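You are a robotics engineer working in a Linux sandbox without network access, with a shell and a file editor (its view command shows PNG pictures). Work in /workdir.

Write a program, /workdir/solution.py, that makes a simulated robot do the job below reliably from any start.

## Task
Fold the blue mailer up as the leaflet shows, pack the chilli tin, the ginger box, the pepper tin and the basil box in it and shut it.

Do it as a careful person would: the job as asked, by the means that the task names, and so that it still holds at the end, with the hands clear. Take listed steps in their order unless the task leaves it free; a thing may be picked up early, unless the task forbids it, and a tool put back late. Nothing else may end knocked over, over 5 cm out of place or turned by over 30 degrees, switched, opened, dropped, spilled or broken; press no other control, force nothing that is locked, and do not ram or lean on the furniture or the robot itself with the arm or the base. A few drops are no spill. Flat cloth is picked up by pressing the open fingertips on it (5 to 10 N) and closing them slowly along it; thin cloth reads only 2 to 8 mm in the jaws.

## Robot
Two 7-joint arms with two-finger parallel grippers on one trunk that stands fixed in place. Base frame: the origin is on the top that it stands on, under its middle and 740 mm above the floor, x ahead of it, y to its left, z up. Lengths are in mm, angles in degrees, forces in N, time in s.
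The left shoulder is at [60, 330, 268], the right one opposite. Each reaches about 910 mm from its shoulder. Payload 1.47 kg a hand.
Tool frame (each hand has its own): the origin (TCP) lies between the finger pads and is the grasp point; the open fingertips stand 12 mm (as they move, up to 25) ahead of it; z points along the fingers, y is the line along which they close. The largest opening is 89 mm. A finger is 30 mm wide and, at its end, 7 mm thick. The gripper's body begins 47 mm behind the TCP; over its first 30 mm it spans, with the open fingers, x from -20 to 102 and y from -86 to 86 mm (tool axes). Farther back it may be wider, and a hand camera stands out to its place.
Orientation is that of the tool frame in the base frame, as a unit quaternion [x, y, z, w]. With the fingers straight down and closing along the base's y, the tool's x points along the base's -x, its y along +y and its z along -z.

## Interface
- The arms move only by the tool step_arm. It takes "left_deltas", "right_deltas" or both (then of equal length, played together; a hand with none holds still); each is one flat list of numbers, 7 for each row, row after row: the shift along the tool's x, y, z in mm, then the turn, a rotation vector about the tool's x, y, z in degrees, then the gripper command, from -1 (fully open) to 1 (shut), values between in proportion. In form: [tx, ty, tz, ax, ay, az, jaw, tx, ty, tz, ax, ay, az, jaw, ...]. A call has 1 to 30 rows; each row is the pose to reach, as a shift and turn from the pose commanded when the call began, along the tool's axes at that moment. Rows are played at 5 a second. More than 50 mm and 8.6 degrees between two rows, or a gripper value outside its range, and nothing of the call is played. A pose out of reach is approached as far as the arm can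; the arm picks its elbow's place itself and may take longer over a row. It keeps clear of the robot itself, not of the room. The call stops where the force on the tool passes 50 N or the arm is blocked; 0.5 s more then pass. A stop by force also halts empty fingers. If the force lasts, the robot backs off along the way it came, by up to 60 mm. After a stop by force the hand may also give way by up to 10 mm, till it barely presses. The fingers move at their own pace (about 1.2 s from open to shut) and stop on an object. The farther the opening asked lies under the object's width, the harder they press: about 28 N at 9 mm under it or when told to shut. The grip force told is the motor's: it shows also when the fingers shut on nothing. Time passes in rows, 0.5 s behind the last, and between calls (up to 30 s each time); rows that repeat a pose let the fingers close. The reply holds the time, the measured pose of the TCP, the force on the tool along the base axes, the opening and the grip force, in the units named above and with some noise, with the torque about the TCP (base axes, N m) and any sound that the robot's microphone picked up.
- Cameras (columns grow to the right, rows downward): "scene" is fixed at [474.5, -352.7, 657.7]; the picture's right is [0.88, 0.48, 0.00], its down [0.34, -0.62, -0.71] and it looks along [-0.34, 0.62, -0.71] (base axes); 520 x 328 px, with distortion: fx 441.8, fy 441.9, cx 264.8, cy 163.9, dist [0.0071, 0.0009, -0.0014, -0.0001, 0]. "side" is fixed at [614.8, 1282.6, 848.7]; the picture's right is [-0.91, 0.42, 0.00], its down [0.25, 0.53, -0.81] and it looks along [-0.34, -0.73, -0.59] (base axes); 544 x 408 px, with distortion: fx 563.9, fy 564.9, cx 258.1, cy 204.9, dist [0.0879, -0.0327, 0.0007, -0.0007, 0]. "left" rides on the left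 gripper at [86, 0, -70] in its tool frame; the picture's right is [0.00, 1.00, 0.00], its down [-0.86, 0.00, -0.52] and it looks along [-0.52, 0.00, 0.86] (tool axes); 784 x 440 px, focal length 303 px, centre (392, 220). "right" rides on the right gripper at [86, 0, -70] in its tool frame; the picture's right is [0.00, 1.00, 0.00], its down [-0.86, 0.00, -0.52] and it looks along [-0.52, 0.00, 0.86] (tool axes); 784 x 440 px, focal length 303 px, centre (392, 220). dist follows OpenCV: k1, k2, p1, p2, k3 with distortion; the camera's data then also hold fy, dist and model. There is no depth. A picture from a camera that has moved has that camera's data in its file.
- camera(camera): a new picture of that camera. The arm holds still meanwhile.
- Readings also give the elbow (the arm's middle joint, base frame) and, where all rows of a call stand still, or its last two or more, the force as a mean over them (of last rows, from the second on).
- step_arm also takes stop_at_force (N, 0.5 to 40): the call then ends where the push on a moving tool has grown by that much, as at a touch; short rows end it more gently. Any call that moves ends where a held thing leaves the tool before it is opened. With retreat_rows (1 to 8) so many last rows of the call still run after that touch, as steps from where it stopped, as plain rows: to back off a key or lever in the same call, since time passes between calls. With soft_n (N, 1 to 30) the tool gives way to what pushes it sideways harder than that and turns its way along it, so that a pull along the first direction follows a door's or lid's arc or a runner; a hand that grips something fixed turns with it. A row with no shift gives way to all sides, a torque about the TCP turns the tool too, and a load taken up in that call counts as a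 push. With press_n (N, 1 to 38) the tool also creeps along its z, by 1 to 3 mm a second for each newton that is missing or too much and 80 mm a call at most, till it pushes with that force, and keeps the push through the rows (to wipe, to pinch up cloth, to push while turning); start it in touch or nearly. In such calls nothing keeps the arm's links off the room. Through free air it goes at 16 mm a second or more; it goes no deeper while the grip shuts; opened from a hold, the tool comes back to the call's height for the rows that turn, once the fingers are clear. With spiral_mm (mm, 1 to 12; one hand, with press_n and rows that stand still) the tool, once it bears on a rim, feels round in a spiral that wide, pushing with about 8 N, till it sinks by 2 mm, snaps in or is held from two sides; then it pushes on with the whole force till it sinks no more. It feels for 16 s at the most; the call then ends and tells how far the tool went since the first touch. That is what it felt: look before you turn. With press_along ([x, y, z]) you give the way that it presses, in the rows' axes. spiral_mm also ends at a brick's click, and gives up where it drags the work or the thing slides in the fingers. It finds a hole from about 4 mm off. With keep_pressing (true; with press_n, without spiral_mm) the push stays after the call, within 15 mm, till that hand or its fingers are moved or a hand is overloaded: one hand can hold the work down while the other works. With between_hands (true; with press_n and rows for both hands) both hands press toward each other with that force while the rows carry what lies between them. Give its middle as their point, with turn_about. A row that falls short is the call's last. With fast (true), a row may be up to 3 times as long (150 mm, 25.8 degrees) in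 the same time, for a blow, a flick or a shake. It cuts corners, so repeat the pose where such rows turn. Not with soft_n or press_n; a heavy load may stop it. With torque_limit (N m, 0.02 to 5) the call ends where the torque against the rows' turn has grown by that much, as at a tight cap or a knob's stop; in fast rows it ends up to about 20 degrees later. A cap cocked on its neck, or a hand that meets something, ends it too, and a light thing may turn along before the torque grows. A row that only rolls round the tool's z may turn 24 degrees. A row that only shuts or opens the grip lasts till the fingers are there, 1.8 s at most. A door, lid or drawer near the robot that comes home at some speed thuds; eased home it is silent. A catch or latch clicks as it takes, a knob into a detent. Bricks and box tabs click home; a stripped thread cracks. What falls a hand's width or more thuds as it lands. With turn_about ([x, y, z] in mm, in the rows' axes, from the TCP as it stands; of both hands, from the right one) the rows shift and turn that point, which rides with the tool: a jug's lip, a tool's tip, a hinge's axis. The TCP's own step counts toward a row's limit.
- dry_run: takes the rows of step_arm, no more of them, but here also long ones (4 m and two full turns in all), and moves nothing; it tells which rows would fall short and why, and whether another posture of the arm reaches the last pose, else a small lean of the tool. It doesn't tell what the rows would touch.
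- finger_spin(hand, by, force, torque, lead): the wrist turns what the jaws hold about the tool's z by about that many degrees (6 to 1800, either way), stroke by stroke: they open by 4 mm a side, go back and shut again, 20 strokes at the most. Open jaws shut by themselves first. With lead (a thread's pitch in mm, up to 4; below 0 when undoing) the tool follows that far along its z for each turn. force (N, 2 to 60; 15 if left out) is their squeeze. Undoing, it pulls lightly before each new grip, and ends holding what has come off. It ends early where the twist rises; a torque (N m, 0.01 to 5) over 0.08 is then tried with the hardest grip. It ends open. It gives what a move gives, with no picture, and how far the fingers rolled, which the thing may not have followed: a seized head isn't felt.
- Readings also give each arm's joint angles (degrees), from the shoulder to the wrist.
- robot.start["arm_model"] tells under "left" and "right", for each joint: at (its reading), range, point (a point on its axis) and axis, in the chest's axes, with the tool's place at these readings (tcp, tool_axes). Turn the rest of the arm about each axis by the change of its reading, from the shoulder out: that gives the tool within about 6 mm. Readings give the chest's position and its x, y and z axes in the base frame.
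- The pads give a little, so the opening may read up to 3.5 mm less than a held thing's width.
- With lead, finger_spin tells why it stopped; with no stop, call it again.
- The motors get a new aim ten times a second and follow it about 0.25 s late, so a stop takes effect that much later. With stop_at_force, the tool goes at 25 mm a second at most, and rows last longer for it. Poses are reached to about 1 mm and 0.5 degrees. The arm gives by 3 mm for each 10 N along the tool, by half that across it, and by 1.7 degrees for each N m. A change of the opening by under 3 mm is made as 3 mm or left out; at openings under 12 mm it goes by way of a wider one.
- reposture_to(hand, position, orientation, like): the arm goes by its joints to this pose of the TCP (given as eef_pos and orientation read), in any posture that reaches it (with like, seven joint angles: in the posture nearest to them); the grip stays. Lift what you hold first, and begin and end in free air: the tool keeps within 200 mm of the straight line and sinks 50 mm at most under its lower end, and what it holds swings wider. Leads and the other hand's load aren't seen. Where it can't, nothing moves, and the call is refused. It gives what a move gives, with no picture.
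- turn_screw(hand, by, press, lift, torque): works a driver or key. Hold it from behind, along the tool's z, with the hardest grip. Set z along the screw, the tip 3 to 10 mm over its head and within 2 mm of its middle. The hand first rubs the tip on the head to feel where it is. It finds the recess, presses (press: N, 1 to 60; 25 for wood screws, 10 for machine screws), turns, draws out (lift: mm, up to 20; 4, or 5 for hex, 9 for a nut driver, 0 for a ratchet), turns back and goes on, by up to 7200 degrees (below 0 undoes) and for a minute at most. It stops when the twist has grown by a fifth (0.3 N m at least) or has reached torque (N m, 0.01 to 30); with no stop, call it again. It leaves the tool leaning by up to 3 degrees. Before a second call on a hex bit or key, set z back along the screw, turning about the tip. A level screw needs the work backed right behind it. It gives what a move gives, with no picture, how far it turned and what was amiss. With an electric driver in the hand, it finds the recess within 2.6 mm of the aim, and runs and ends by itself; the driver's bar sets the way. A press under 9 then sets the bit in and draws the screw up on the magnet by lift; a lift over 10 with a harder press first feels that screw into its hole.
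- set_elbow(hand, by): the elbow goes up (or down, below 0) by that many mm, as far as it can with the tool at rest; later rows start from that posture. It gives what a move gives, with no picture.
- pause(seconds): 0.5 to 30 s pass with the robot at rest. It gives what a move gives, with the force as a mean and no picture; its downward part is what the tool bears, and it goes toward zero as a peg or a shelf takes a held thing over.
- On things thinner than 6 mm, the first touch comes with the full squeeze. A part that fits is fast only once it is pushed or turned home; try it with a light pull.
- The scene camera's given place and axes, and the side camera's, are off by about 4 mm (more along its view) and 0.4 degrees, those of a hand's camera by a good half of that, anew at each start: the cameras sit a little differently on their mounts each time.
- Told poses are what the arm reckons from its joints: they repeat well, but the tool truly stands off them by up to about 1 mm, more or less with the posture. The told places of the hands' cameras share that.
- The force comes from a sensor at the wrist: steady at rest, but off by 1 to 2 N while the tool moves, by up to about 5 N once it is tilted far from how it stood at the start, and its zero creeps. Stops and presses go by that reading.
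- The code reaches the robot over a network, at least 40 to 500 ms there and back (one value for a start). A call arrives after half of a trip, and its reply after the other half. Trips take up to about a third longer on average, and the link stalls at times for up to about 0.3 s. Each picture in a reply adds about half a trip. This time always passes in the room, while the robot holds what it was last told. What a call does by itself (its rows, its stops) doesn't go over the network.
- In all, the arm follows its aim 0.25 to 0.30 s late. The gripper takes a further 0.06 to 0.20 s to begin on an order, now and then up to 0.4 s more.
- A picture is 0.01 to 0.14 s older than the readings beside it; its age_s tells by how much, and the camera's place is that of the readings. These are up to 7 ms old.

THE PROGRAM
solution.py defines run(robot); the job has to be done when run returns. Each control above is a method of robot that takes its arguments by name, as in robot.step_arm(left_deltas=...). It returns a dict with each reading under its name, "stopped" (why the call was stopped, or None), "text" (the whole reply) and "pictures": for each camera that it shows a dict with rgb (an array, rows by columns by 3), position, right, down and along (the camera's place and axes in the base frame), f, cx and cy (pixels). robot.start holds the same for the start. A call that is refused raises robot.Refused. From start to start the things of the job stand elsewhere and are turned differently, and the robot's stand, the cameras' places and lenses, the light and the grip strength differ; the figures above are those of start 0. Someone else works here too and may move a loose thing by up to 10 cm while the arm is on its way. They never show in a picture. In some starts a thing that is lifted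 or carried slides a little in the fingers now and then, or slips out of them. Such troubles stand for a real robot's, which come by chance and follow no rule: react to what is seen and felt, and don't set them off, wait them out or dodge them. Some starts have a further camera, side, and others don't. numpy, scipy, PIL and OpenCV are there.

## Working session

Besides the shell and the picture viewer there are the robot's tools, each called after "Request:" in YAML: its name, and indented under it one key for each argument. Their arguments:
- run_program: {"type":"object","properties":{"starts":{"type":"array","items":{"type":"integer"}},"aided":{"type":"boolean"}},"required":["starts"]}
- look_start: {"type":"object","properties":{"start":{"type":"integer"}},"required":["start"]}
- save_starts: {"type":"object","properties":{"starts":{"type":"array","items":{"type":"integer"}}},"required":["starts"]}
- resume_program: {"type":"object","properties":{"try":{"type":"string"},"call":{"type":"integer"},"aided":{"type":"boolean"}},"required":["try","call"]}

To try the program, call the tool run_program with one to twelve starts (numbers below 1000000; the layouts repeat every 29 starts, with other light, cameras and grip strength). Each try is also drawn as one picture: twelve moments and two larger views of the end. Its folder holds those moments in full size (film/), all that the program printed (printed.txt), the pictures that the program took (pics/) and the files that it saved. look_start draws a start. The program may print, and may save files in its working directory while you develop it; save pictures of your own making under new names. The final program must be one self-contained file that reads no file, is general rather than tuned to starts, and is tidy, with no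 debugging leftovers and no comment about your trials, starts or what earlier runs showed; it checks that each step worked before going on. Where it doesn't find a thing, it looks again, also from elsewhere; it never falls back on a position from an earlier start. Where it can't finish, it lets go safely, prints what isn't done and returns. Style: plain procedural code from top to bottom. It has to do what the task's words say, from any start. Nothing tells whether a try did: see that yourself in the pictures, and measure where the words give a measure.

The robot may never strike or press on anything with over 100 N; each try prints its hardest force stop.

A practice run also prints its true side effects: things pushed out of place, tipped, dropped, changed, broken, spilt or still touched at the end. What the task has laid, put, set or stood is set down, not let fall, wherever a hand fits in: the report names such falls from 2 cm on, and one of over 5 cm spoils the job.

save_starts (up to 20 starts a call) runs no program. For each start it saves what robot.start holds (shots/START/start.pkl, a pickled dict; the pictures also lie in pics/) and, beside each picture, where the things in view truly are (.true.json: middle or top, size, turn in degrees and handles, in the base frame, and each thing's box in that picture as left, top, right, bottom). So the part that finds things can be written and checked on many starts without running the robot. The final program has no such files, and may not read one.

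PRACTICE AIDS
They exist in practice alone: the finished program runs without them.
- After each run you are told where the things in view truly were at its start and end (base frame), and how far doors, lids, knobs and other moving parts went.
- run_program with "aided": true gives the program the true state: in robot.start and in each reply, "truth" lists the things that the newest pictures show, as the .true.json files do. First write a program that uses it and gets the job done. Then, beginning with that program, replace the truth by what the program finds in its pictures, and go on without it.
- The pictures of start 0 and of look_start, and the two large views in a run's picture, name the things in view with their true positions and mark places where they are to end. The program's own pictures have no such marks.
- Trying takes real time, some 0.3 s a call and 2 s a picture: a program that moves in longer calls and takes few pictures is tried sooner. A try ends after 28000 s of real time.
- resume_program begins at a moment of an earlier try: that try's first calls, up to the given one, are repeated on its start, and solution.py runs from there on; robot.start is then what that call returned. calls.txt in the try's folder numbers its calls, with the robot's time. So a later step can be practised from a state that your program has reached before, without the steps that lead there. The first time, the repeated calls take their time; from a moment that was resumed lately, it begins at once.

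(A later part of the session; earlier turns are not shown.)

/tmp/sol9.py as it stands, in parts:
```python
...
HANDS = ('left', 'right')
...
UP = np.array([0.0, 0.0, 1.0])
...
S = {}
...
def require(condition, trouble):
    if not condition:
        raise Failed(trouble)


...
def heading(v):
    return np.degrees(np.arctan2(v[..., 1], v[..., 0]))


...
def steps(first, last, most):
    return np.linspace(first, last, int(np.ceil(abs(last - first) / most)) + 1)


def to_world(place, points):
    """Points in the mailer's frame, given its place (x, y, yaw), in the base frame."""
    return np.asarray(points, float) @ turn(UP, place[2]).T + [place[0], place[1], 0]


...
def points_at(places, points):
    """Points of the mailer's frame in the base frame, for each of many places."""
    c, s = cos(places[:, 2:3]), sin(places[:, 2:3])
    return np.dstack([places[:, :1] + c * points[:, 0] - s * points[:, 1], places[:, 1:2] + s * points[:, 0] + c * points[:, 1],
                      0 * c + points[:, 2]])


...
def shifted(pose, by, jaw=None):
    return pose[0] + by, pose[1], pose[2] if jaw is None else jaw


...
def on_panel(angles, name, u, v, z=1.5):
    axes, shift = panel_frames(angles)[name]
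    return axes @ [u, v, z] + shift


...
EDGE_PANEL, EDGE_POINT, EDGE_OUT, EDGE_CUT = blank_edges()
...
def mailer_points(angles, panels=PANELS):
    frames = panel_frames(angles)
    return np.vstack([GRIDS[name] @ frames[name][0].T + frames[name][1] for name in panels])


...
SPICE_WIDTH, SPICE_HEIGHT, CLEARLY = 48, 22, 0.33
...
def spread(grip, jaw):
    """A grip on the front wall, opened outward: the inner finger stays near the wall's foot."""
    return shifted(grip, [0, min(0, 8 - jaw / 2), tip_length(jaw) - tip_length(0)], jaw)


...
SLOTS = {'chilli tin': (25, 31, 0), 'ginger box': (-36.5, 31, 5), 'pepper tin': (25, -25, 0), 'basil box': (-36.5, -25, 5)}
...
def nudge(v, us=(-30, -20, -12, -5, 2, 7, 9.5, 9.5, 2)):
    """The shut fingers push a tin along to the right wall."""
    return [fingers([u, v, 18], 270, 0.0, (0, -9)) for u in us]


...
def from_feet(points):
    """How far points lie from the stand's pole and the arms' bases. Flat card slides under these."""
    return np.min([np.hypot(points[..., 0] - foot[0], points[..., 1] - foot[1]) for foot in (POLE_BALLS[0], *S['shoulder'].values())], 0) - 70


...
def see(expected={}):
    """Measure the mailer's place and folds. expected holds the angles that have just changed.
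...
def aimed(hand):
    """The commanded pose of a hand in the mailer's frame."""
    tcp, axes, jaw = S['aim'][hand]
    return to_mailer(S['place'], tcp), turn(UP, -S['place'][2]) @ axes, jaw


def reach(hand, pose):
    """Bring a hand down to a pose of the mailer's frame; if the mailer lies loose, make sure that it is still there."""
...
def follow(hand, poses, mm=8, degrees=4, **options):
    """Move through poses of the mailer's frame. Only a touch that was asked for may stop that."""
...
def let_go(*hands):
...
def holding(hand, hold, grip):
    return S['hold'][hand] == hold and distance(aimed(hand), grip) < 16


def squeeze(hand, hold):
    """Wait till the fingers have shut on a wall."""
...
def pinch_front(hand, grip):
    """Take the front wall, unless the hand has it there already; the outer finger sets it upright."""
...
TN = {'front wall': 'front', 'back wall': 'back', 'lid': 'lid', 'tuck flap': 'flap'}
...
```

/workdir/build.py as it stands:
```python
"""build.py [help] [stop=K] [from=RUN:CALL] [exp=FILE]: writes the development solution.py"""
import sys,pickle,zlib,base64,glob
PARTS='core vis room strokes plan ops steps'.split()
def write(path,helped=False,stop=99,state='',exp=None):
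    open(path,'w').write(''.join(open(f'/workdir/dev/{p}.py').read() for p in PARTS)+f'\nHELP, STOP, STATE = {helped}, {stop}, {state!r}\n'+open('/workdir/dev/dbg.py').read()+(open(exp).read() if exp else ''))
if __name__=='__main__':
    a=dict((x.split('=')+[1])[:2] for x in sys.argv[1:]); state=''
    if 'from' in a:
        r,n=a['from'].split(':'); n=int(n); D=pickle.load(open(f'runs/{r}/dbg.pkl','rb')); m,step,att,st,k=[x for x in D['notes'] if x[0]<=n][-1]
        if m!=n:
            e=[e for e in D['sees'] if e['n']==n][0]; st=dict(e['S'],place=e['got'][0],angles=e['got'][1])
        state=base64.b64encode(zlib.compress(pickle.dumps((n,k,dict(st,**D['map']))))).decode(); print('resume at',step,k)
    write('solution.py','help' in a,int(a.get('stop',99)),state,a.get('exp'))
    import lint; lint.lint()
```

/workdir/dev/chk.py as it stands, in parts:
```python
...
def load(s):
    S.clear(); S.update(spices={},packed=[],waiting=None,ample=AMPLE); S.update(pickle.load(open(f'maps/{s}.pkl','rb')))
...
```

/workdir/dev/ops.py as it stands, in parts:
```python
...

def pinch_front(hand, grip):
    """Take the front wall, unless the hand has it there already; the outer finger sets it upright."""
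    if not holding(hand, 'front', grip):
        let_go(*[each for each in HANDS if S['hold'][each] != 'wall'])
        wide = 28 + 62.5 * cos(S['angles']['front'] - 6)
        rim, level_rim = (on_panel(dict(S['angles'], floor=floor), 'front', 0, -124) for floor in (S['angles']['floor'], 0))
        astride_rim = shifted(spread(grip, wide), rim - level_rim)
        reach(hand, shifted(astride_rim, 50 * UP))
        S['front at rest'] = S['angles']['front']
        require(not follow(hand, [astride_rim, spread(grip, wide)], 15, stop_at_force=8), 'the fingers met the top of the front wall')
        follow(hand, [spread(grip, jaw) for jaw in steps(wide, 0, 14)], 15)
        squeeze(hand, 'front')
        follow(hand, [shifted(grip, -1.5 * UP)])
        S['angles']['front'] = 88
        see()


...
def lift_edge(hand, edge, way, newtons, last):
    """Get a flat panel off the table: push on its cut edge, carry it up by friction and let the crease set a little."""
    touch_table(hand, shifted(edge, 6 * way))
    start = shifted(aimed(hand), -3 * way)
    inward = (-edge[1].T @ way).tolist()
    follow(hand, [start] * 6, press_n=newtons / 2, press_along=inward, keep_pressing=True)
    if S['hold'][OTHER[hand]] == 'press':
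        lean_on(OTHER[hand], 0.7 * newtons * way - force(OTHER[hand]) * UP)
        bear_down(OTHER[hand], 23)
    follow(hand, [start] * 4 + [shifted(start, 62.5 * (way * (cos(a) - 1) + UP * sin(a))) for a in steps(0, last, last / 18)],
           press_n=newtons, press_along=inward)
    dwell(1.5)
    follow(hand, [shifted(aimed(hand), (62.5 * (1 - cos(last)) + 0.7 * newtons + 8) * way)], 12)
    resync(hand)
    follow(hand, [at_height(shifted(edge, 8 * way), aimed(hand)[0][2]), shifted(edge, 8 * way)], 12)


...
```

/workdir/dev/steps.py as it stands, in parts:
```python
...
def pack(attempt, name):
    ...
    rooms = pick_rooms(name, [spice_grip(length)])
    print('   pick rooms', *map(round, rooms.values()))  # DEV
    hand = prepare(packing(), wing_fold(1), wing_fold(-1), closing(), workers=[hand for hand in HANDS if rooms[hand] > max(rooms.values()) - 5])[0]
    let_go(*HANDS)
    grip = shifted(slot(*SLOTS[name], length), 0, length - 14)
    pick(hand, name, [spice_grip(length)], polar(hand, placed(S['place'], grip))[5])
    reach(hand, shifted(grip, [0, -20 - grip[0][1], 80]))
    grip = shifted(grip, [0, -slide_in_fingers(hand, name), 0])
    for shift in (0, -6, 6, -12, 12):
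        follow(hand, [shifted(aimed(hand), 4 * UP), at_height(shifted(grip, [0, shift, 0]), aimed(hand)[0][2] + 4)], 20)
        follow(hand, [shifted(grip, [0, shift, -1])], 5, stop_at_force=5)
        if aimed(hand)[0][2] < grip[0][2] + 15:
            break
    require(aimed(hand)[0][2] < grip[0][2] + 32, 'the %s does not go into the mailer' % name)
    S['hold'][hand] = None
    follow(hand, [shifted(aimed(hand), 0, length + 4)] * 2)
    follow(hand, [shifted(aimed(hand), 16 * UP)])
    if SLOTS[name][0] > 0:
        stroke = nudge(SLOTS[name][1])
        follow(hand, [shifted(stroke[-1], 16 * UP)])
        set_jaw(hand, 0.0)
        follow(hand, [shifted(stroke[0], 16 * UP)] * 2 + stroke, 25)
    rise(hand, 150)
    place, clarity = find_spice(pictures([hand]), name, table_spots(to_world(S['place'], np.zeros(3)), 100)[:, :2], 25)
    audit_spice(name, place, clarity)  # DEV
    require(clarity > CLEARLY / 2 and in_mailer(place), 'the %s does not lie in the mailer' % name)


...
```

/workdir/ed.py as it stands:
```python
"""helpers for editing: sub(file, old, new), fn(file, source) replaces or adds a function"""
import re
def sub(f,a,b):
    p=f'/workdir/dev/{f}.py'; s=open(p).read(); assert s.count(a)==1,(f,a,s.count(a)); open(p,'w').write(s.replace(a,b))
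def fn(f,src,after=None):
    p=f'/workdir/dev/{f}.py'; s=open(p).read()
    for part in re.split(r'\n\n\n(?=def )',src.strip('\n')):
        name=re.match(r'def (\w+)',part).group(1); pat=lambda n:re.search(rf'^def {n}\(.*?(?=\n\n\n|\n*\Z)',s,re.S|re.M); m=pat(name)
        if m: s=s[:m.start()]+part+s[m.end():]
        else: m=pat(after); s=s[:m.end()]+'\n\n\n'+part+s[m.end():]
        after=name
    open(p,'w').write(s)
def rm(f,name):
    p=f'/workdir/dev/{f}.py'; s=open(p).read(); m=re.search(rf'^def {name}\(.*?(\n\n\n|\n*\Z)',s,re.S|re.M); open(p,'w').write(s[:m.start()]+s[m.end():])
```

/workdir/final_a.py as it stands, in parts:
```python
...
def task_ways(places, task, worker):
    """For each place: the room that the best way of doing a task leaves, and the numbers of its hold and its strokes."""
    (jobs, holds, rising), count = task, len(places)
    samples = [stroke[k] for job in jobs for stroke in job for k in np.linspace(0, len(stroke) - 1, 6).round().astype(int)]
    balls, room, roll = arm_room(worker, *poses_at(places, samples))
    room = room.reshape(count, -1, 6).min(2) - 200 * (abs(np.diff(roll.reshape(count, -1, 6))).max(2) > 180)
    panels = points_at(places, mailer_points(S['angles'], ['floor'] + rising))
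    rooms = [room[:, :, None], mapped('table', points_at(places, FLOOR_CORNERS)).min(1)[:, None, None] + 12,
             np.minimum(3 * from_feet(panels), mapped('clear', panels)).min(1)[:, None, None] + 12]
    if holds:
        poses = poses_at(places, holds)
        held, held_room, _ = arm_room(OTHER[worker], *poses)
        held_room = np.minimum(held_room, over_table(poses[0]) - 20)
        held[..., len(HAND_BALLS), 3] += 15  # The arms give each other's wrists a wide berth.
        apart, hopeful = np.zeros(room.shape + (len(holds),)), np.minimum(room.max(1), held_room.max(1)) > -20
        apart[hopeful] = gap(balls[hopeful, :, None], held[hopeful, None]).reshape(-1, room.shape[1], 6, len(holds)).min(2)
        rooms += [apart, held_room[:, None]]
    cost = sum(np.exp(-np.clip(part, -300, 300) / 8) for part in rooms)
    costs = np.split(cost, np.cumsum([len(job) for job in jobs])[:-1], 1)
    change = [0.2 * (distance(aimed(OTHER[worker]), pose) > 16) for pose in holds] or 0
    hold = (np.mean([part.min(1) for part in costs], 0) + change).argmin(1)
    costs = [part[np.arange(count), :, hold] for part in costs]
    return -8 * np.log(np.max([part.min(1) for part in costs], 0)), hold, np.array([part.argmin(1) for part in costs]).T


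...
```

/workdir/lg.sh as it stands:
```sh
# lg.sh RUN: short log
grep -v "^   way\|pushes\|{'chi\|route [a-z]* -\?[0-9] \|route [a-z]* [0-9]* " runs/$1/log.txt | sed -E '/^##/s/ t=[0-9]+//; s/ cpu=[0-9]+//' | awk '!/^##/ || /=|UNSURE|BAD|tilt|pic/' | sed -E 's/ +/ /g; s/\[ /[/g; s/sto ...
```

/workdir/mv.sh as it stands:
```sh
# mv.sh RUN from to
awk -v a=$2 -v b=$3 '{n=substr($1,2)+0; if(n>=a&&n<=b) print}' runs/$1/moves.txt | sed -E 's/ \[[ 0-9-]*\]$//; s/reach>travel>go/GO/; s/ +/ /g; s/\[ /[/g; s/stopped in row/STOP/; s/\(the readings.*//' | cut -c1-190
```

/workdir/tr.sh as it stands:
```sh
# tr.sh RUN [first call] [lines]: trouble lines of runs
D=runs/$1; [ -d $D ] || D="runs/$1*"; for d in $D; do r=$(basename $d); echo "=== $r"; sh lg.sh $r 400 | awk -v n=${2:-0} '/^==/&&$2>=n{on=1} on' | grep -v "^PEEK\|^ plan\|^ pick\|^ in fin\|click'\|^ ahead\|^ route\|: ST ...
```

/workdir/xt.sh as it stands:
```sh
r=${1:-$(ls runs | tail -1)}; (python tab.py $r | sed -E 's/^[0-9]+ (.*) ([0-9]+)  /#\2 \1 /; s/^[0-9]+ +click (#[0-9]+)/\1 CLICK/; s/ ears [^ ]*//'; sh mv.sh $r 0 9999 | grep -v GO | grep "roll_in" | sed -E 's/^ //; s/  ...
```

View /tmp/m.png

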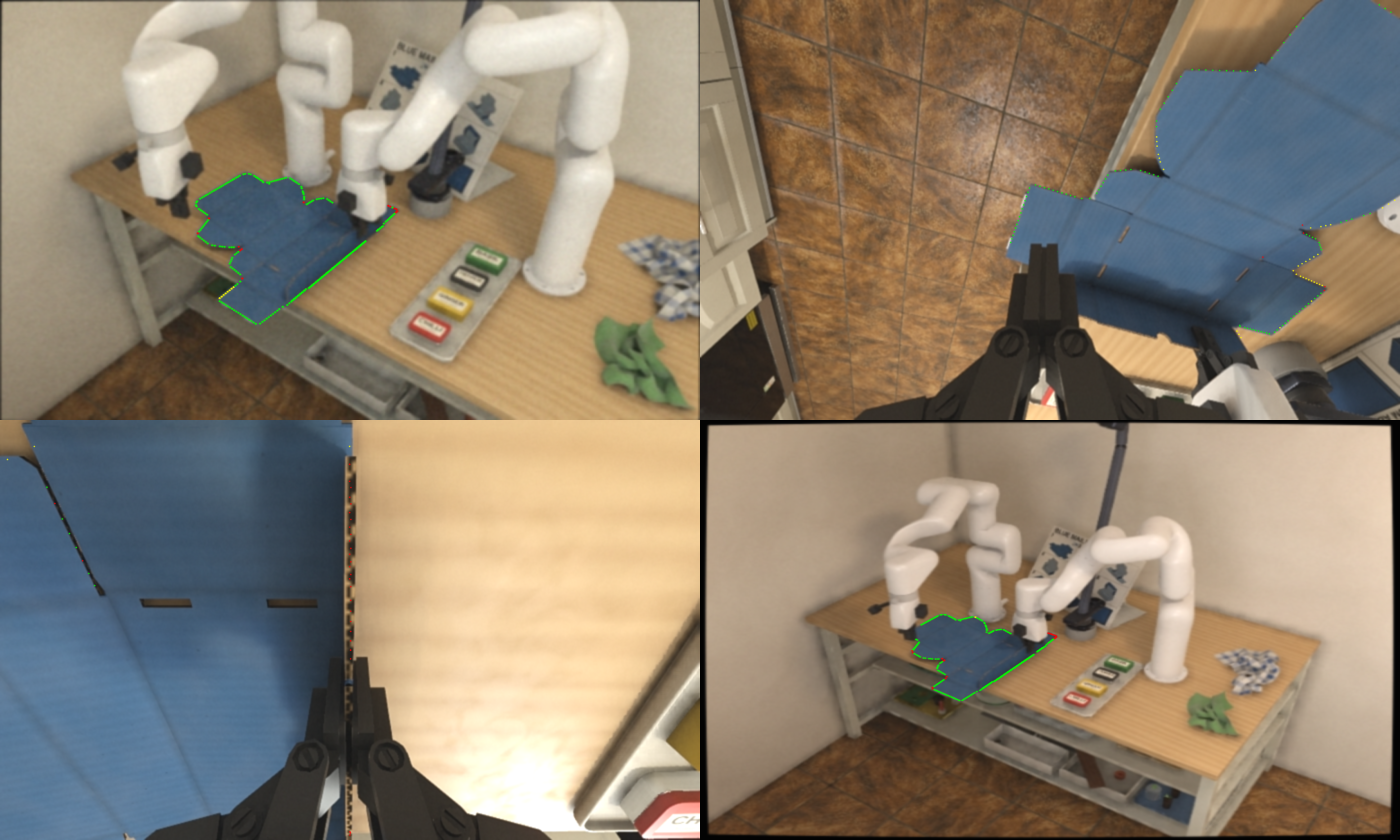

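```bash
cd /workdir; export OMP_NUM_THREADS=1 OPENBLAS_NUM_THREADS=1; cat > /tmp/a.py <<'E'
exec(open('dev/chk.py').read())
np.set_printoptions(precision=0,suppress=True)
out=[]
for d in sorted(glob.glob('runs/06[5-9]_*')+glob.glob('runs/07*')):
    try: D=pickle.load(open(d+'/dbg.pkl','rb'))
    except Exception: continue
    es=[e for e in D['sees'] if e['expected']=={'back':32}]
    if not es: continue
    e=es[0]; A={TN[n[12:]]:t['now'] for n,t in e['truth'].items() if 'now' in t}
    pl=e['S']['place']; sh=e['S'].get('shoulder') or D['map']['shoulder']
    P=to_world(pl,EDGE_POINT); up=EDGE_POINT[:,1]>70
    r=[]
    for f in (np.zeros(3),*sh.values()):
        q=(P-f)[up][:,:2]; k=np.linalg.norm(q,axis=1).argmin(); r.append((round(np.linalg.norm(q[k])),round(heading(q[k])),f[:2],EDGE_POINT[up][k][:2]))
    out.append((*min(r,key=lambda x:x[0]),d[5:],A.get('back')))
for o in sorted(out,key=lambda x:x[0]):
    if o[0]<100 or (o[-1] or 30)<29: print(*o)
print(len(out))
E
python /tmp/a.py
```

```text
62 48 [  60. -330.] [-15. 300.] 071_start11 10.1
71 3 [  60. -330.] [-156.  101.] 078_start214 34.0
77 7 [  60. -330.] [146. 212.] 078_start90417 14.4
83 -69 [0. 0.] [ 85. 286.] 071_start28 32.6
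83 21 [ 60. 330.] [-146.  206.] 077_start28 31.4
87 3 [0. 0.] [156. 101.] 077_start223 31.9
29
```

```bash
cd /workdir; python - <<'E'
from ed import *
sub('plan','''    panels = points_at(places, mailer_points(S['angles'], ['floor'] + rising))
''','''    points = mailer_points(S['angles'], ['floor'] + rising)
    panels, lid_berth = points_at(places, points), 16 * (points[:, 1] > 130)
''')
sub('plan','np.minimum(3 * from_feet(panels), mapped','np.minimum(3 * (from_feet(panels) - lid_berth), mapped')
fn('ops','''def pinch_front(hand, grip):
    """Take the front wall, unless the hand has it there already; the outer finger sets it upright. A tipped mailer is brought level."""
    if not holding(hand, 'front', grip):
        let_go(*[each for each in HANDS if S['hold'][each] != 'wall'])
        foot, rim = (on_panel(S['angles'], 'front', 0, v) for v in (-61.5, -124))
        wide, found = 33 + max(foot[1] - rim[1], 0), shifted(grip, [0, max(foot[1], rim[1]) + 61.5, foot[2] - 1.5])
        reach(hand, shifted(spread(found, wide), 50 * UP))
        S['front at rest'] = S['angles']['front']
        require(not follow(hand, [spread(found, wide)], 15, stop_at_force=8), 'the fingers met the top of the front wall')
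        follow(hand, [spread(found, jaw) for jaw in steps(wide, 0, 14)], 15)
        squeeze(hand, 'front')
        follow(hand, [shifted(grip, -1.5 * UP)])
        S['angles'].update(front=88, floor=0.0)
        see()
''')
sub('ops','wide, found = 33 +','wide, found = 34.5 +')
sub('steps','''    for shift in (0, -6, 6, -12, 12):''','''    # Where a fallen spice is in the way, this one is laid on top of it.
    for shift in (0, -6, 6, -12, 12, 3):''')
sub('steps','''    follow(hand, [shifted(aimed(hand), 0, length + 4)] * 2)
    follow(hand, [shifted(aimed(hand), 16 * UP)])
    if SLOTS[name][0] > 0:
        stroke = nudge(SLOTS[name][1])
''','''    stroke = [shifted(pose, SPICE_HEIGHT * (aimed(hand)[0][2] > grip[0][2] + 15) * UP) for pose in nudge(SLOTS[name][1])]
    follow(hand, [shifted(aimed(hand), 0, length + 4)] * 2)
    follow(hand, [shifted(aimed(hand), 16 * UP)])
    if SLOTS[name][0] > 0:
''')
E
sh lg.sh 078_start305 170 | awk '/^== 435/{on=1} /^== 596/{on=0} on' | grep -v "^##" ; sh mv.sh 078_start305 480 507 | cut -c1-130;  sh mv.sh 078_start305 565 574 | cut -c1-130; sh mv.sh 078_start305 585 592 | cut -c1-150; cat fs.py
```

```text
== 435 t=813 roll_first_wall -1
 plan 17 left (([102, 3.1, 79.5]), 0) [1 0]
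roll first wall: the right arm fell short
== 508 t=946 roll_first_wall 1 -1
 plan 21 left (([102, 3.1, 79.5]), 0) [1 0]
 route right -10 [431.8 -251.1 345. ] [133.3 -83.5 345. ]
roll first wall: the right arm fell short
== 578 t=1081 roll_first_wall 2 -1
roll first wall: the fingers met the top of the front wall
 #484 t=896 l roll_in>GO tip [-69.9 -90.3 151.1] F [0.1 -0.3 0. ] oF [1.3 -1.7 16.3] op 72.0 
 #485 t=898 l roll_in>GO>swing tip [-215.2 12.1 153.5] F [0.3 0.7 0.4] oF [1.5 -1.5 16.7] op 72.0 
 #486 t=900 l roll_in>GO tip [-215.1 14.1 90. ] F [0.3 0.9 0.3] oF [1.4 -1.8 16.3] op 54.1 
 #487 t=903 l roll_in tip [-117.6 14.1 98.5] F [-1.4 1.3 0.3] oF [0.9 -1.5 16.8] op 53.8 
 #488 t=905 l roll_in tip [-94.4 14.6 72.7] F [-0.6 0.3 3.2] oF [-1.1 -0.3 14.8] op 48.0 
 #489 t=907 r roll_in>bear_down tip [100.7 1.8 42.4] F [-0.4 -0.1 6.8] oF [0.1 -0.7 2.3] op 21.1 
 #490 t=912 l roll_in tip [-100.1 14.8 20.9] F [-2. 0.4 0.4] oF [0.6 -0.5 5.1] op 9.3 g20 
 #491 t=913 r roll_in>square_front>let_go tip [101.3 3.8 59.4] F [0.1 0.1 -0.7] oF [0.8 0.8 0.7] op 19.5 
 #492 t=916 r roll_in>square_front>pinch_front>GO tip [101.7 3.6 319.3] F [0.1 0.2 -0.6] oF [0.3 1. 0.7] op 19.5 
 #493 t=917 r roll_in>square_front>pinch_front>GO>swing tip [17.2 55.8 318.2] F [0. 0. -0.5] oF [0.4 0.8 0.5] op 19.5 
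 #494 t=922 r roll_in>square_front>pinch_front>GO>swing tip [-34.9 -3.1 318.4] F [0. 0.1 -0.4] oF [0.4 1.1 0.6] op 19.5 
 #495 t=924 r roll_in>square_front>pinch_front>GO>swing tip [72.2 -69.7 318.3] F [0.2 -0. -0.7] oF [0.2 1.1 0.4] op 19.5 
 #496 t=925 r roll_in>square_front>pinch_front>GO tip [72.3 -69.2 229.2] F [-0. -0.1 -0.5] oF [0.5 0.8 0. ] op 31.7 
 #497 t=926 r roll_in>square_front>pinch_front>GO>go tip [72.3 -69.3 229.3] F [0.2 -0. -0.4] oF [0.6 0.8 0.3] op 31.7 
 #498 t=928 r set_jaw tip [72.3 -69.3 232.8] F [0.3 -0. -0.4] oF [0.3 0.6 0.1] op 60.5 
 #499 t=930 r watch>go tip [71.9 -69.1 323.1] F [0. 0. -0.8] oF [0.4 0.8 0. ] op 60.5 
 #500 t=932 r watch>go>swing tip [-151.6 136. 322.9] F [0.1 -0.2 -0.5] oF [0.4 0.9 -0.2] op 60.5 
 #501 t=935 r watch>go tip [-151.9 137.3 198.2] F [0.2 0.1 -0.4] oF [0.5 1. 0.1] op 60.5 
 #502 t=937 l let_go>set_jaw tip [-99.3 14.5 22. ] F [0.9 0.8 0.6] oF [0.1 0.1 -0.4] op 42.2 
 #503 t=938 l let_go tip [-98.6 -18.9 78.1] F [0.5 0.6 -0.6] oF [-0. -0.1 -0.4] op 42.9 
 #504 t=939 l rise tip [-99.2 -17.9 149. ] F [0.4 1.2 -0.3] oF [0. 0.1 -0.5] op 42.2 
 #505 t=942 l watch>go tip [-133.2 -147.5 196. ] F [0.3 -0.2 -0.1] oF [0. 0. -0.5] op 42.2 
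 #506 t=943 r watch>go tip [-151.9 136.9 198.2] F [-0.1 0. -0.6] oF [0.2 -0.2 0.1] op 60.5 
 #507 t=944 l set_jaw tip [-133.1 -147.5 198.7] F [0.1 -0.1 0.1] oF [0.1 -0. -0.5] op 60.5 
 #565 t=1059 r roll_in>square_front>pinch_front>GO>go tip [71.9 -69.3 229.8] F [0. 0. -0.1] oF [0.4 0.9 -0.1] op 31.7 
 #566 t=1061 r set_jaw tip [71.9 -69.3 233.1] F [-0. -0.1 -0.2] oF [0.3 1. -0.1] op 59.5 
 #567 t=1062 r watch>go tip [72.2 -69.9 322.9] F [0.2 -0.1 -0.6] oF [0.3 1. 0. ] op 59.5 
 #568 t=1064 r watch>go>swing tip [-34.6 -11.4 322.7] F [0.1 -0.1 -0.7] oF [0.4 1. -0.1] op 59.5 
 #569 t=1067 r watch>go>swing tip [-286.9 236.9 323.1] F [0. 0. -0.5] oF [0.3 1.1 -0.2] op 59.5 
 #570 t=1069 r watch>go>swing tip [-250.5 76.9 322.7] F [-0.2 -0.1 -0.3] oF [0.4 1.1 0. ] op 59.5 
 #571 t=1071 r watch>go tip [-251.2 79.2 198.1] F [-0. -0.2 -0.4] oF [0.4 0.9 -0.2] op 59.5 
 #572 t=1073 l let_go>set_jaw tip [-99.1 14.2 21.5] F [0.7 1.4 0.4] oF [-0. -0.2 -0.4] op 42.2 
 #573 t=1074 l let_go tip [-98.6 -18.5 77.3] F [0.7 1.2 -0.7] oF [-0. -0.1 -0.4] op 42.9 
 #574 t=1075 l rise tip [-98.7 -17.5 148.4] F [0.2 1. 0. ] oF [0. 0. -0.5] op 42.2 
 #589 t=1114 l prepare>carry>pinch_front>GO tip [-72.5 -75.8 80.2] F [0.6 -0. -0.3] oF [0.1 -0.1 -0.5] op 45.1 
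 #590 t=1116 l prepare>carry>pinch_front tip [-72.3 -74.7 73.1] F [0.5 -1. 1.5] oF [0.2 -0.1 -0.4] op 45.4 STOP 2 (left hand): force 
 #591 t=1117 l set_jaw tip [-71.6 -75.2 74.7] F [0.4 0.1 0.1] oF [0.1 -0. -0.4] op 60.5 
 #592 t=1118 l rise tip [-72.2 -76.1 147.8] F [0.5 -0.2 0.3] oF [0.2 -0.1 -0.5] op 60.5 
# fs.py RUN from to : base-frame moves with joints
import sys,re
for l in open(f'runs/{sys.argv[1]}/moves.txt'):
    n=int(l.split()[0][1:])
    if int(sys.argv[2])<=n<=int(sys.argv[3]): print(re.sub(r' +',' ',re.sub(r'oF \[[^]]*\]','',l.replace('reach>travel>go','GO'))).replace('[ ','[').strip()[:170])
```

```bash
cd /workdir; grep "^## \(51[0-9]\|58[0-9]\) " runs/078_start305/log.txt | sed -E 's/ +/ /g' | cut -c1-220; python fs.py 078_start305 494 497;  grep -c . /dev/null; for r in runs/07[5-8]_*; do a=$(grep -c "square_front>pinch_front>squeeze" $r/moves.txt); b=$(grep -c "seat_tabs>lean_on" $r/moves.txt); echo -n "$(basename $r | sed s/start//):$a/$b "; done
```

```text
## 512 see51 t=946 [ 235.3 -24.8 1981.4] [ 0.3 0.2 -0.6] s0.8 815/853 front=81/81 back=77/77 lid=-2/-1 flap=1/1 rfe=89 rbe=80 rw=1 ro=-0 rt=2 ri=2 lfe=87/87 lbe=88/83 lw=-1/-1 lo=51/51 lt=41/37 li=63/67
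## 519 see52 t=972 [ 234.7 -24.3 1981.3] [-0.3 0.7 -0.7] s0.9 551/589 lbe=88/83
## 582 see58 t=1081 [ 228.7 -37.5 1980.9] [-0.3 -0.5 -0.1] s1.0 734/795 front=80/81 back=78/77 lid=-3/-1 flap=2/1 rfe=88 rbe=79 rw=0 ro=-0 rt=2 ri=2 lfe=87/87 lbe=88/83 lw=-1/-1 lo=51/52 lt=51/37 li=54/71
## 588 see59 t=1110 [ 228. -36.7 1981. ] [-1. 0.3 -0. ] s0.9 550/645 lbe=88/83 li=55/71
#494 t=922 r roll_in>square_front>pinch_front>GO>swing tip [-34.9 -3.1 318.4] F [0. 0.1 -0.4] op 19.5 [49 -22 2 120 0 82 67]
#495 t=924 r roll_in>square_front>pinch_front>GO>swing tip [72.2 -69.7 318.3] F [0.2 -0. -0.7] op 19.5 [69 -22 2 120 0 82 67]
#496 t=925 r roll_in>square_front>pinch_front>GO tip [72.3 -69.2 229.2] F [-0. -0.1 -0.5] op 31.7 [68 -22 3 134 1 67 67]
#497 t=926 r roll_in>square_front>pinch_front>GO>go tip [72.3 -69.3 229.3] F [0.2 -0. -0.4] op 31.7 [68 -22 3 134 1 67 67]
0
075_16:0/0 077_203:1/2 077_211:1/2 077_214:0/0 077_216:1/0 077_219:0/0 077_223:1/2 077_224:1/2 077_229:1/1 077_28:1/2 077_7:1/2 078_214:0/0 078_219:1/3 078_266310:1/2 078_301:0/0 078_305:0/0 078_317:1/2 078_318:0/0 078_40404:0/0 078_500001:1/2 078_731245:1/2 078_90417:0/0 078_999983:1/1 
```

```bash
cd /workdir; for r in 078_start305 078_start266310 078_start999983 077_start229 077_start28 078_start500001 078_start731245 078_start317 078_start40404 078_start219; do echo $r; python fs.py $r 30 140 | grep "lift_edge" | grep -v "touch_table>\|GO" | head -6 | sed -E 's/t=[0-9]+ //; s/lift_edge>?//; s/op 0.0 g[0-9]+//; s/stopped in.*\[/ [/; s/tip //' | awk 'NR==1||NR==2||NR==5{print}' | awk 'NR<3{sub(/\[[-0-9 ]*\]$/,"")} {print}' | cut -c1-120; done
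```

```text
078_start305
#91 r touch_table [-27.8 -144.9 -0.4] F [-0.2 0.4 0.5]   
#92 r  [-28.3 -139.6 1.3] F [-2.1 -8. 0. ]  
#95 r  [-28. -64.6 37.6] F [-0.2 -0. 0.1]  [39 -19 6 168 4 31 20]
078_start266310
#47 l touch_table [27.8 -144.7 -0.8] F [-0.3 -0.4 0.1]   
#48 l  [28.9 -139.7 0.9] F [3.1 -7.6 0.2]  
#51 l  [27.9 -68. 37.4] F [-0. -0.1 -0.1]  [21 -13 7 162 3 30 26]
078_start999983
#48 l touch_table [28.2 -145.4 -0.5] F [0.4 0.4 1.1]   
#49 l  [28.2 -139.6 0.6] F [2.6 -6.7 0.4]  
#52 l  [27.8 -66.1 37.7] F [0.8 0.1 0.3]  [25 -21 7 169 5 31 45]
077_start229
#62 l touch_table [28. -145.2 0. ] F [0.1 0.6 0.1]   
#63 l  [28.5 -138.7 1.8] F [3.8 -8.6 -0.2]  
#66 l  [27.8 -67.5 38.3] F [0. 0.2 -0.2]  [12 -23 12 170 9 32 17]
077_start28
078_start500001
#60 r touch_table [28.8 -144.8 -0.6] F [-0.3 -0.2 0.3]   
#61 r  [29.4 -139.4 0.1] F [1.1 -7.8 0.2]  
#64 r  [31.5 -121.4 42.3] F [1.3 -13.2 5.9]  [39 14 12 129 -6 36 90]
078_start731245
#61 l touch_table [28.3 -144.6 -0.4] F [-0.1 0.7 0.4]   
#62 l  [27.5 -140. 0.6] F [2.9 -7.5 0.5]  
#65 l  [26.3 -121.5 42.4] F [3.6 -12.2 5.4]  [9 -20 5 168 2 31 37]
078_start317
#61 l touch_table [27.5 -144.8 -0.9] F [-0.2 0. -0.2]   
#62 l  [27.7 -139.2 -0.4] F [0.3 -7.1 0.1]  
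#65 l  [30.1 -120.2 39.8] F [6.8 -13.3 5.3]  [38 50 9 70 -9 60 88]
078_start40404
#62 r touch_table [-28.2 -145.7 -0.3] F [-0.2 -0. 0.3]   
#63 r  [-28.1 -139.4 1.6] F [0.5 -7.8 0. ]  
#66 r  [-28.6 -122.1 43.9] F [-1. -12.5 5.5]  [37 21 11 117 -7 40 67]
078_start219
#63 l touch_table [27.9 -145.4 -0.6] F [0.6 0. 0.1]   
#64 l  [28.2 -139.6 1.4] F [2.1 -7.4 0.1]  
#67 l  [27.3 -123. 42.8] F [4.8 -11.4 4.5]  [-11 -14 17 162 7 30 25]
```

```bash
cd /workdir; for r in 078_start305 078_start266310 078_start999983 077_start229 077_start28; do grep -A2 "^raise front" runs/$r/log.txt | grep "^##" | grep -o "front=[-0-9/]*" | tr '\n' ' '; done; echo; python fs.py 078_start999983 49 52; grep -n "" runs/078_start999983/calls.txt | sed -n '52,53p' | cut -c1-250; cat dev/dbg.py | tail -32; sh lg.sh 078_start318 150 | head -5; grep "pushes\|^##" runs/078_start318/log.txt | awk '/^##/{if(l)print l; l=""; if(NR%2==0||1) print $2,$5,$6,$7,$8; next}{l=$0}' | sed -E 's/ +/ /g' | head -50
```

```text
front=1/1 front=0/1 front=0/0 front=-0/0 front=2/2 front=-0/2 
#49 t=98 l lift_edge tip [28.2 -139.6 0.6] F [2.6 -6.7 0.4] op 0.0 g22 [19 -2 2 160 0 21 39]
#50 t=99 r lift_edge>lean_on tip [-43.7 43.6 1.8] F [-1.7 6.7 24.6] op 0.0 g22 [68 16 3 134 -1 28 -35]
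#51 t=101 r lift_edge>bear_down tip [-43.7 43.5 1.8] F [-0.8 7.8 24.6] op 0.0 g22 [67 16 3 134 -1 28 -35]
#52 t=106 l lift_edge tip [27.8 -66.1 37.7] F [0.8 0.1 0.3] op 0.0 g23 [25 -21 7 169 5 31 45]
52:52 106.2 s step_arm
53:53 107.5 s step_arm
def note(step, attempt, details):
    DBG['step'] = step; DBG['notes'].append((DBG['n'], step, attempt, small(), DBG['k']))
    print(f"== {DBG['n']} t={S['reply']['time_s']:.0f} cpu={time.process_time():.0f}", step, attempt or '', *[d for d in details if not isinstance(d, tuple)])
def keep_survey(views):
    DBG['map'] = {k: np.int16(S[k]) for k in ('heights', 'table')}; DBG['wood'] = S['wood']
    audit(views[-10:], {}, S['place'], S['angles'], True); print('  ', {n[:3]: p[:2].astype(int).tolist() for n, p in S['spices'].items()})
def restore(state):
    S['ample'] = AMPLE; S['lifted'] = set(); S.update(state); set_heights(S['heights'])
plain_do = do
def do(step, *details):
    DBG['k'] = DBG.get('k', -1) + 1
    if DBG['k'] >= STOP: raise Failed('stop here')
    if DBG['k'] >= DBG.get('skip', 0): plain_do(step, *details)
def run(robot):
    with open('log.txt', 'w') as f, open('moves.txt', 'w') as DBG['f'], contextlib.redirect_stdout(f):
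        try:
            spy = Spy(robot)
            if STATE:
                DBG['n'], DBG['skip'], state = pickle.loads(zlib.decompress(base64.b64decode(STATE)))
                restore(state); S.update(robot=spy); S['reply'] = spy.pause(seconds=0.5); DBG['map'] = {k: S[k] for k in ('heights', 'table')}
            else:
                begin(spy)
                if min(abs(robot.start['pictures']['scene']['position'][0] - x) for x in [761.6, -121.6, 933.3]) < 0.2: del S['mounts']['side'], S['casts']['side']; print('NO SIDE CAMERA')
            main()
        except Failed as e: print('FAILED', e)
        except Exception: traceback.print_exc(file=f)
        print('end', DBG['n'], S['reply']['time_s'], round(time.process_time()))
    pickle.dump({k: v for k, v in DBG.items() if k != 'f'}, open('dbg.pkl', 'wb'))

def peek(tag, cams=('scene', 'side', 'left', 'right')):
    pictures(cams); T = DBG['T']; m = T.get('blue mailer')
    print('PEEK', tag, DBG['n'], m and (m['centre'], m['yaw'], m['tilt']), ' '.join(f"{short(TN[n[12:]])}={t['now']:.1f}" for n, t in sorted(T.items()) if 'now' in t and abs(t['now']) > 3))
== 0 survey 
== 33 t=36 raise_front 
 plan -30 left (([-45, 44, 28.]), 180) [2]
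raise front: the arms have no room at the mailer
== 286 t=412 raise_front 1
33 [ 148.7 -128.7 -75.5]
 pushes 7 543 189 [170.6 -64.8 36.7] 33
39 [ 148.8 -128.4 -75.5]
48 [ 171.4 -200.8 -71.9]
54 [ 172.4 -201.5 -71.8]
63 [ 138.6 -154.8 -46.1]
73 [ 138.8 -154.9 -46.2]
82 [ 123.6 -143.5 -38.
89 [ 123.4 -143.6 -38.
99 [173. -90. -7.4] [
113 [172.8 -89.5 -7.4] [
122 [ 158.8 -198.6 -7.5]
128 [ 159.5 -199.2 -7.5]
137 [ 173.5 -153.9 12.1]
148 [ 173.5 -154.6 12.1]
157 [145.2 -71.7 33.6] [
 pushes 5 279 671 [167.8 -70.2 19.2] 48
162 [144.8 -71. 33.5] [-0.2
171 [ 138.6 -118.1 13.5]
182 [ 139.6 -117.9 13.5]
192 [127.8 -46.7 43.9] [
 pushes 8 380 214 [148.5 -99.1 63.1] 56
198 [127. -46.9 43.8] [
208 [ 125. -120.7 12.6]
220 [ 125.6 -121.5 12.5]
229 [118.9 -94.7 19.3] [-0.1
234 [119.1 -94. 19.3] [0.1
244 [ 84.7 -160.5 -12.1]
 pushes 11 165 769 [134.7 -79.9 33.8] 70
249 [ 85.3 -161. -12.2]
259 [105.6 -90.9 18. ]
272 [105.6 -89.7 18.1] [0.6
281 [ 89.8 -98.3 26.2]
 pushes 7 5 2066 [ 44.7 -304. 8.5] 76
290 [ 89.8 -98.3 26.2]
 pushes 7 5 2066 [ 44.4 -304. 8.4] 92
298 [ 89.8 -98.4 26.2]
 pushes 7 5 2065 [ 44.4 -304.1 8.4] 107
306 [ 89.8 -98.3 26.2]
 pushes 7 5 2066 [ 44.4 -304.1 8.4] 121
314 [ 89.8 -98.4 26.2]
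```

```bash
cd /workdir; python - <<'E'
from ed import *
sub('ops','''    start = shifted(aimed(hand), -3 * way)
''','''    start = shifted(aimed(hand), -3 * way - UP)
    follow(hand, [shifted(start, 2 * way)] * 3)
''')
E
python build.py stop=2
```

```text
lint ok; unused: ['peek']
```

Request:
run_program:
  starts: [266310,999983,229]
  aided: true

```text
start 266310: the program ran to its end; ended at 158 s after 98 calls; force stops 0; side effects: none; picture: runs/079_start266310/film.png
truly, at the start (base frame, mm): blue mailer middle [258.0, 160.0, 2.0], turned 91.0 degrees; chilli tin middle [232.0, 535.0, 15.0], turned 63.0 degrees; blue mailer inside top [254.0, 160.0, 3.0], turned 91.0 degrees; ginger box middle [161.0, 572.0, 15.0], turned 63.0 degrees; pepper tin middle [89.0, 608.0, 15.0], turned 63.0 degrees; basil box middle [18.0, 644.0, 15.0], turned 63.0 degrees; blue mailer left front ear middle [351.0, 33.0, 2.0], turned to -0.0 degrees (shut 90.0, open 0.0); blue mailer front wall middle [351.0, 161.0, 2.0], turned to 0.0 degrees (shut 90.0, open 0.0); blue mailer left outer wall middle [260.0, 25.0, 2.0], turned to 0.0 degrees (shut 90.0, open 0.0); blue mailer left wall top middle [260.0, -10.0, 2.0], turned to 0.0 degrees (shut 90.0, open 0.0); blue mailer left inner wall middle [260.0, -44.0, 2.0], turned to 0.0 degrees (shut 90.0, open 0.0); blue mailer right front ear middle [349.0, 288.0, 2.0], turned to -0.0 degrees (shut 90.0, open 0.0); green napkin middle [203.0, 836.0, 18.0], its own corners [[233.0, 820.0, 1.0], [243.0, 941.0, 10.0], [107.0, 831.0, 51.0], [133.0, 759.0, 1.0]], 30% lying open; white parts tray middle [125.0, 590.0, 6.0], turned 63.0 degrees; blue checked towel middle [-76.0, 843.0, 16.0], its own corners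 [[58.0, 832.0, 1.0], [13.0, 906.0, 5.0], [-216.0, 831.0, 3.0], [-114.0, 706.0, 1.0]], 30% lying open; blue mailer left back ear middle [168.0, 31.0, 2.0], turned to 0.0 degrees (shut 90.0, open 0.0)
truly, at the end (base frame, mm): blue mailer middle [256.0, 159.0, 2.0], turned 93.0 degrees; chilli tin middle [232.0, 535.0, 15.0], turned 63.0 degrees; blue mailer inside top [252.0, 159.0, 3.0], turned 93.0 degrees; ginger box middle [161.0, 572.0, 15.0], turned 63.0 degrees; pepper tin middle [89.0, 608.0, 15.0], turned 63.0 degrees; basil box middle [18.0, 644.0, 15.0], turned 63.0 degrees; blue mailer back wall middle [163.0, 154.0, 2.0], turned to 0.0 degrees (shut 90.0, open 0.0); blue mailer front wall middle [324.0, 162.0, 32.0], turned to 77.7 degrees (shut 90.0, open 0.0); blue mailer left back ear middle [171.0, 27.0, 2.0], turned to 0.1 degrees (shut 90.0, open 0.0); blue mailer left outer wall middle [263.0, 24.0, 2.0], turned to 0.1 degrees (shut 90.0, open 0.0); blue mailer right front ear middle [318.0, 290.0, 31.0], turned to -0.7 degrees (shut 90.0, open 0.0); blue mailer left wall top middle [265.0, -11.0, 2.0], turned to -0.0 degrees (shut 90.0, open 0.0); blue mailer left front ear middle [331.0, 35.0, 31.0], turned to -0.7 degrees (shut 90.0, open 0.0); blue mailer lid middle [72.0, 149.0, 2.0], turned to -0.0 degrees (shut 90.0, open 0.0); blue mailer left lid wing middle [77.0, 34.0, 2.0], turned to 0.0 degrees (shut 90.0, open 0.0); blue mailer left inner wall middle [267.0, -45.0, 2.0], turned to -0.0 degrees (shut 90.0, open 0.0)
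truly, parts that move: blue mailer left front ear turns from 90 (shut) to 0 (open) degrees: -0 at the start, -10.4 to -0 on the way, -0.7 at the end; blue mailer front wall turns from 90 (shut) to 0 (open) degrees: 0 at the start, 0 to 139.9 on the way, 77.7 at the end; blue mailer left outer wall turns from 90 (shut) to 0 (open) degrees: 0 at the start, 0 to 0.1 on the way, 0.1 at the end; blue mailer left wall top turns from 90 (shut) to 0 (open) degrees: 0 at the start, 0 to 0 on the way, -0 at the end; blue mailer left inner wall turns from 90 (shut) to 0 (open) degrees: 0 at the start, 0 to 0 on the way, -0 at the end; blue mailer right front ear turns from 90 (shut) to 0 (open) degrees: -0 at the start, -10.4 to -0 on the way, -0.7 at the end; blue mailer left back ear turns from 90 (shut) to 0 (open) degrees: 0 at the start, 0 to 0.1 on the way, 0.1 at the end; blue mailer right outer wall turns from 90 (shut) to 0 (open) degrees: 0 at the start, 0 to 0.4 on the way, 0.1 at the end

start 999983: the program ran to its end; ended at 129 s after 69 calls; force stops 0; side effects: none; picture: runs/079_start999983/film.png
truly, at the start (base frame, mm): blue mailer middle [229.0, 147.0, 2.0], turned 108.0 degrees; chilli tin middle [225.0, 520.0, 15.0], turned 89.0 degrees; blue mailer inside top [225.0, 146.0, 3.0], turned 108.0 degrees; ginger box middle [145.0, 522.0, 15.0], turned 89.0 degrees; pepper tin middle [65.0, 524.0, 15.0], turned 89.0 degrees; basil box middle [-15.0, 526.0, 15.0], turned 89.0 degrees; blue mailer left front ear middle [355.0, 53.0, 2.0], turned to -0.0 degrees (shut 90.0, open 0.0); green napkin middle [153.0, 786.0, 18.0], its own corners [[183.0, 770.0, 1.0], [193.0, 891.0, 10.0], [57.0, 781.0, 51.0], [83.0, 709.0, 1.0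]], 30% lying open; blue mailer left wall top middle [281.0, -15.0, 2.0], turned to 0.0 degrees (shut 90.0, open 0.0); blue mailer left inner wall middle [291.0, -48.0, 2.0], turned to 0.0 degrees (shut 90.0, open 0.0); blue mailer left outer wall middle [270.0, 18.0, 2.0], turned to 0.0 degrees (shut 90.0, open 0.0); blue mailer front wall middle [318.0, 175.0, 2.0], turned to 0.0 degrees (shut 90.0, open 0.0); blue checked towel middle [-126.0, 793.0, 16.0], its own corners [[8.0, 782.0, 1.0], [-37.0, 856.0, 5.0], [-266.0, 781.0, 3.0], [-164.0, 656.0, 1.0]], 30% lying open; white parts tray middle [105.0, 523.0, 6.0], turned 89.0 degrees; blue mailer left back ear middle [181.0, -2.0, 2.0], turned to 0.0 degrees (shut 90.0, open 0.0); blue mailer right front ear middle [278.0, 296.0, 2.0], turned to -0.0 degrees (shut 90.0, open 0.0)
truly, at the end (base frame, mm): blue mailer middle [229.0, 147.0, 2.0], turned 109.0 degrees; chilli tin middle [225.0, 520.0, 15.0], turned 89.0 degrees; blue mailer inside top [225.0, 146.0, 3.0], turned 109.0 degrees; ginger box middle [145.0, 522.0, 15.0], turned 89.0 degrees; pepper tin middle [65.0, 524.0, 15.0], turned 89.0 degrees; basil box middle [-15.0, 526.0, 15.0], turned 89.0 degrees; blue mailer back wall middle [141.0, 118.0, 2.0], turned to 0.0 degrees (shut 90.0, open 0.0); blue mailer front wall middle [293.0, 169.0, 32.0], turned to 78.1 degrees (shut 90.0, open 0.0); blue mailer left back ear middle [182.0, -3.0, 2.0], turned to 0.0 degrees (shut 90.0, open 0.0); blue mailer left outer wall middle [272.0, 19.0, 2.0], turned to 0.0 degrees (shut 90.0, open 0.0); blue mailer right front ear middle [253.0, 290.0, 31.0], turned to -0.8 degrees (shut 90.0, open 0.0); blue mailer left wall top middle [283.0, -14.0, 2.0],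 turned to -0.0 degrees (shut 90.0, open 0.0); blue mailer left front ear middle [334.0, 48.0, 31.0], turned to -0.8 degrees (shut 90.0, open 0.0); blue mailer lid middle [54.0, 88.0, 2.0], turned to -0.0 degrees (shut 90.0, open 0.0); blue mailer left lid wing middle [90.0, -21.0, 2.0], turned to 0.0 degrees (shut 90.0, open 0.0); blue mailer left inner wall middle [294.0, -46.0, 2.0], turned to -0.0 degrees (shut 90.0, open 0.0)
truly, parts that move: blue mailer left front ear turns from 90 (shut) to 0 (open) degrees: -0 at the start, -9.7 to -0 on the way, -0.8 at the end; blue mailer left wall top turns from 90 (shut) to 0 (open) degrees: 0 at the start, 0 to 0 on the way, -0 at the end; blue mailer left inner wall turns from 90 (shut) to 0 (open) degrees: 0 at the start, 0 to 0 on the way, -0 at the end; blue mailer left outer wall turns from 90 (shut) to 0 (open) degrees: 0 at the start, 0 to 0 on the way, 0 at the end; blue mailer front wall turns from 90 (shut) to 0 (open) degrees: 0 at the start, 0 to 139.5 on the way, 78.1 at the end; blue mailer left back ear turns from 90 (shut) to 0 (open) degrees: 0 at the start, 0 to 0 on the way, 0 at the end; blue mailer right front ear turns from 90 (shut) to 0 (open) degrees: -0 at the start, -9.7 to -0 on the way, -0.8 at the end; blue mailer right outer wall turns from 90 (shut) to 0 (open) degrees: 0 at the start, 0 to 0 on the way, 0 at the end

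start 229: the program ran to its end; ended at 131 s after 85 calls; force stops 0; side effects: none; picture: runs/079_start229/film.png
truly, at the start (base frame, mm): blue mailer middle [256.0, 196.0, 2.0], turned 84.0 degrees; chilli tin middle [348.0, 570.0, 15.0], turned 79.0 degrees; blue mailer inside top [252.0, 197.0, 3.0], turned 84.0 degrees; ginger box middle [269.0, 586.0, 15.0], turned 79.0 degrees; pepper tin middle [191.0, 602.0, 15.0], turned 79.0 degrees; basil box middle [113.0, 618.0, 15.0], turned 79.0 degrees; blue mailer left front ear middle [335.0, 60.0, 2.0], turned to -0.0 degrees (shut 90.0, open 0.0); blue mailer front wall middle [349.0, 187.0, 2.0], turned to 0.0 degrees (shut 90.0, open 0.0); green napkin middle [203.0, 836.0, 18.0], its own corners [[233.0, 820.0, 1.0], [243.0, 941.0, 10.0], [107.0, 831.0, 51.0], [133.0, 759.0, 1.0]], 30% lying open; blue mailer left wall top middle [239.0, 27.0, 2.0], turned to 0.0 degrees (shut 90.0, open 0.0); blue mailer left outer wall middle [243.0, 62.0, 2.0], turned to 0.0 degrees (shut 90.0, open 0.0); blue checked towel middle [-76.0, 843.0, 16.0], its own corners [[58.0, 832.0, 1.0], [13.0, 906.0, 5.0], [-216.0, 831.0, 3.0], [-114.0, 706.0, 1.0]], 30% lying open; blue mailer left inner wall middle [236.0, -7.0, 2.0], turned to 0.0 degrees (shut 90.0, open 0.0); white parts tray middle [230.0, 594.0, 6.0], turned 79.0 degrees; blue mailer right front ear middle [360.0, 314.0, 2.0], turned to -0.0 degrees (shut 90.0, open 0.0); blue mailer left back ear middle [152.0, 79.0, 2.0], turned to 0.0 degrees (shut 90.0, open 0.0)
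truly, at the end (base frame, mm): blue mailer middle [219.0, 85.0, 2.0], turned 65.0 degrees; chilli tin middle [348.0, 570.0, 15.0], turned 79.0 degrees; blue mailer inside top [216.0, 87.0, 3.0], turned 65.0 degrees; ginger box middle [269.0, 586.0, 15.0], turned 79.0 degrees; pepper tin middle [191.0, 602.0, 15.0], turned 79.0 degrees; basil box middle [113.0, 618.0, 15.0], turned 79.0 degrees; blue mailer back wall middle [135.0, 124.0, 2.0], turned to 0.0 degrees (shut 90.0, open 0.0); blue mailer front wall middle [281.0, 57.0, 32.0], turned to 77.7 degrees (shut 90.0, open 0.0); blue mailer left back ear middle [83.0, 7.0, 2.0], turned to 0.0 degrees (shut 90.0, open 0.0); blue mailer left outer wall middle [163.0, -38.0, 2.0], turned to 0.0 degrees (shut 90.0, open 0.0); blue mailer right front ear middle [334.0, 173.0, 31.0], turned to -0.9 degrees (shut 90.0, open 0.0); blue mailer left front ear middle [229.0, -59.0, 31.0], turned to -0.9 degrees (shut 90.0, open 0.0); blue mailer left wall top middle [149.0, -69.0, 2.0], turned to -0.0 degrees (shut 90.0, open 0.0); blue mailer lid middle [51.0, 162.0, 2.0], turned to -0.0 degrees (shut 90.0, open 0.0); blue mailer left lid wing middle [3.0, 57.0, 2.0], turned to 0.0 degrees (shut 90.0, open 0.0); blue mailer left inner wall middle [135.0, -101.0, 2.0], turned to -0.0 degrees (shut 90.0, open 0.0)
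truly, parts that move: blue mailer left front ear turns from 90 (shut) to 0 (open) degrees: -0 at the start, -9 to -0 on the way, -0.9 at the end; blue mailer front wall turns from 90 (shut) to 0 (open) degrees: 0 at the start, 0 to 139.2 on the way, 77.7 at the end; blue mailer left wall top turns from 90 (shut) to 0 (open) degrees: 0 at the start, 0 to 0 on the way, -0 at the end; blue mailer left outer wall turns from 90 (shut) to 0 (open) degrees: 0 at the start, 0 to 0 on the way, 0 at the end; blue mailer left inner wall turns from 90 (shut) to 0 (open) degrees: 0 at the start, 0 to 0 on the way, -0 at the end; blue mailer right front ear turns from 90 (shut) to 0 (open) degrees: -0 at the start, -9 to -0 on the way, -0.9 at the end; blue mailer left back ear turns from 90 (shut) to 0 (open) degrees: 0 at the start, 0 to 0 on the way, 0 at the end; blue mailer right outer wall turns from 90 (shut) to 0 (open) degrees: 0 at the start, 0 to 0 on the way, 0 at the end
```

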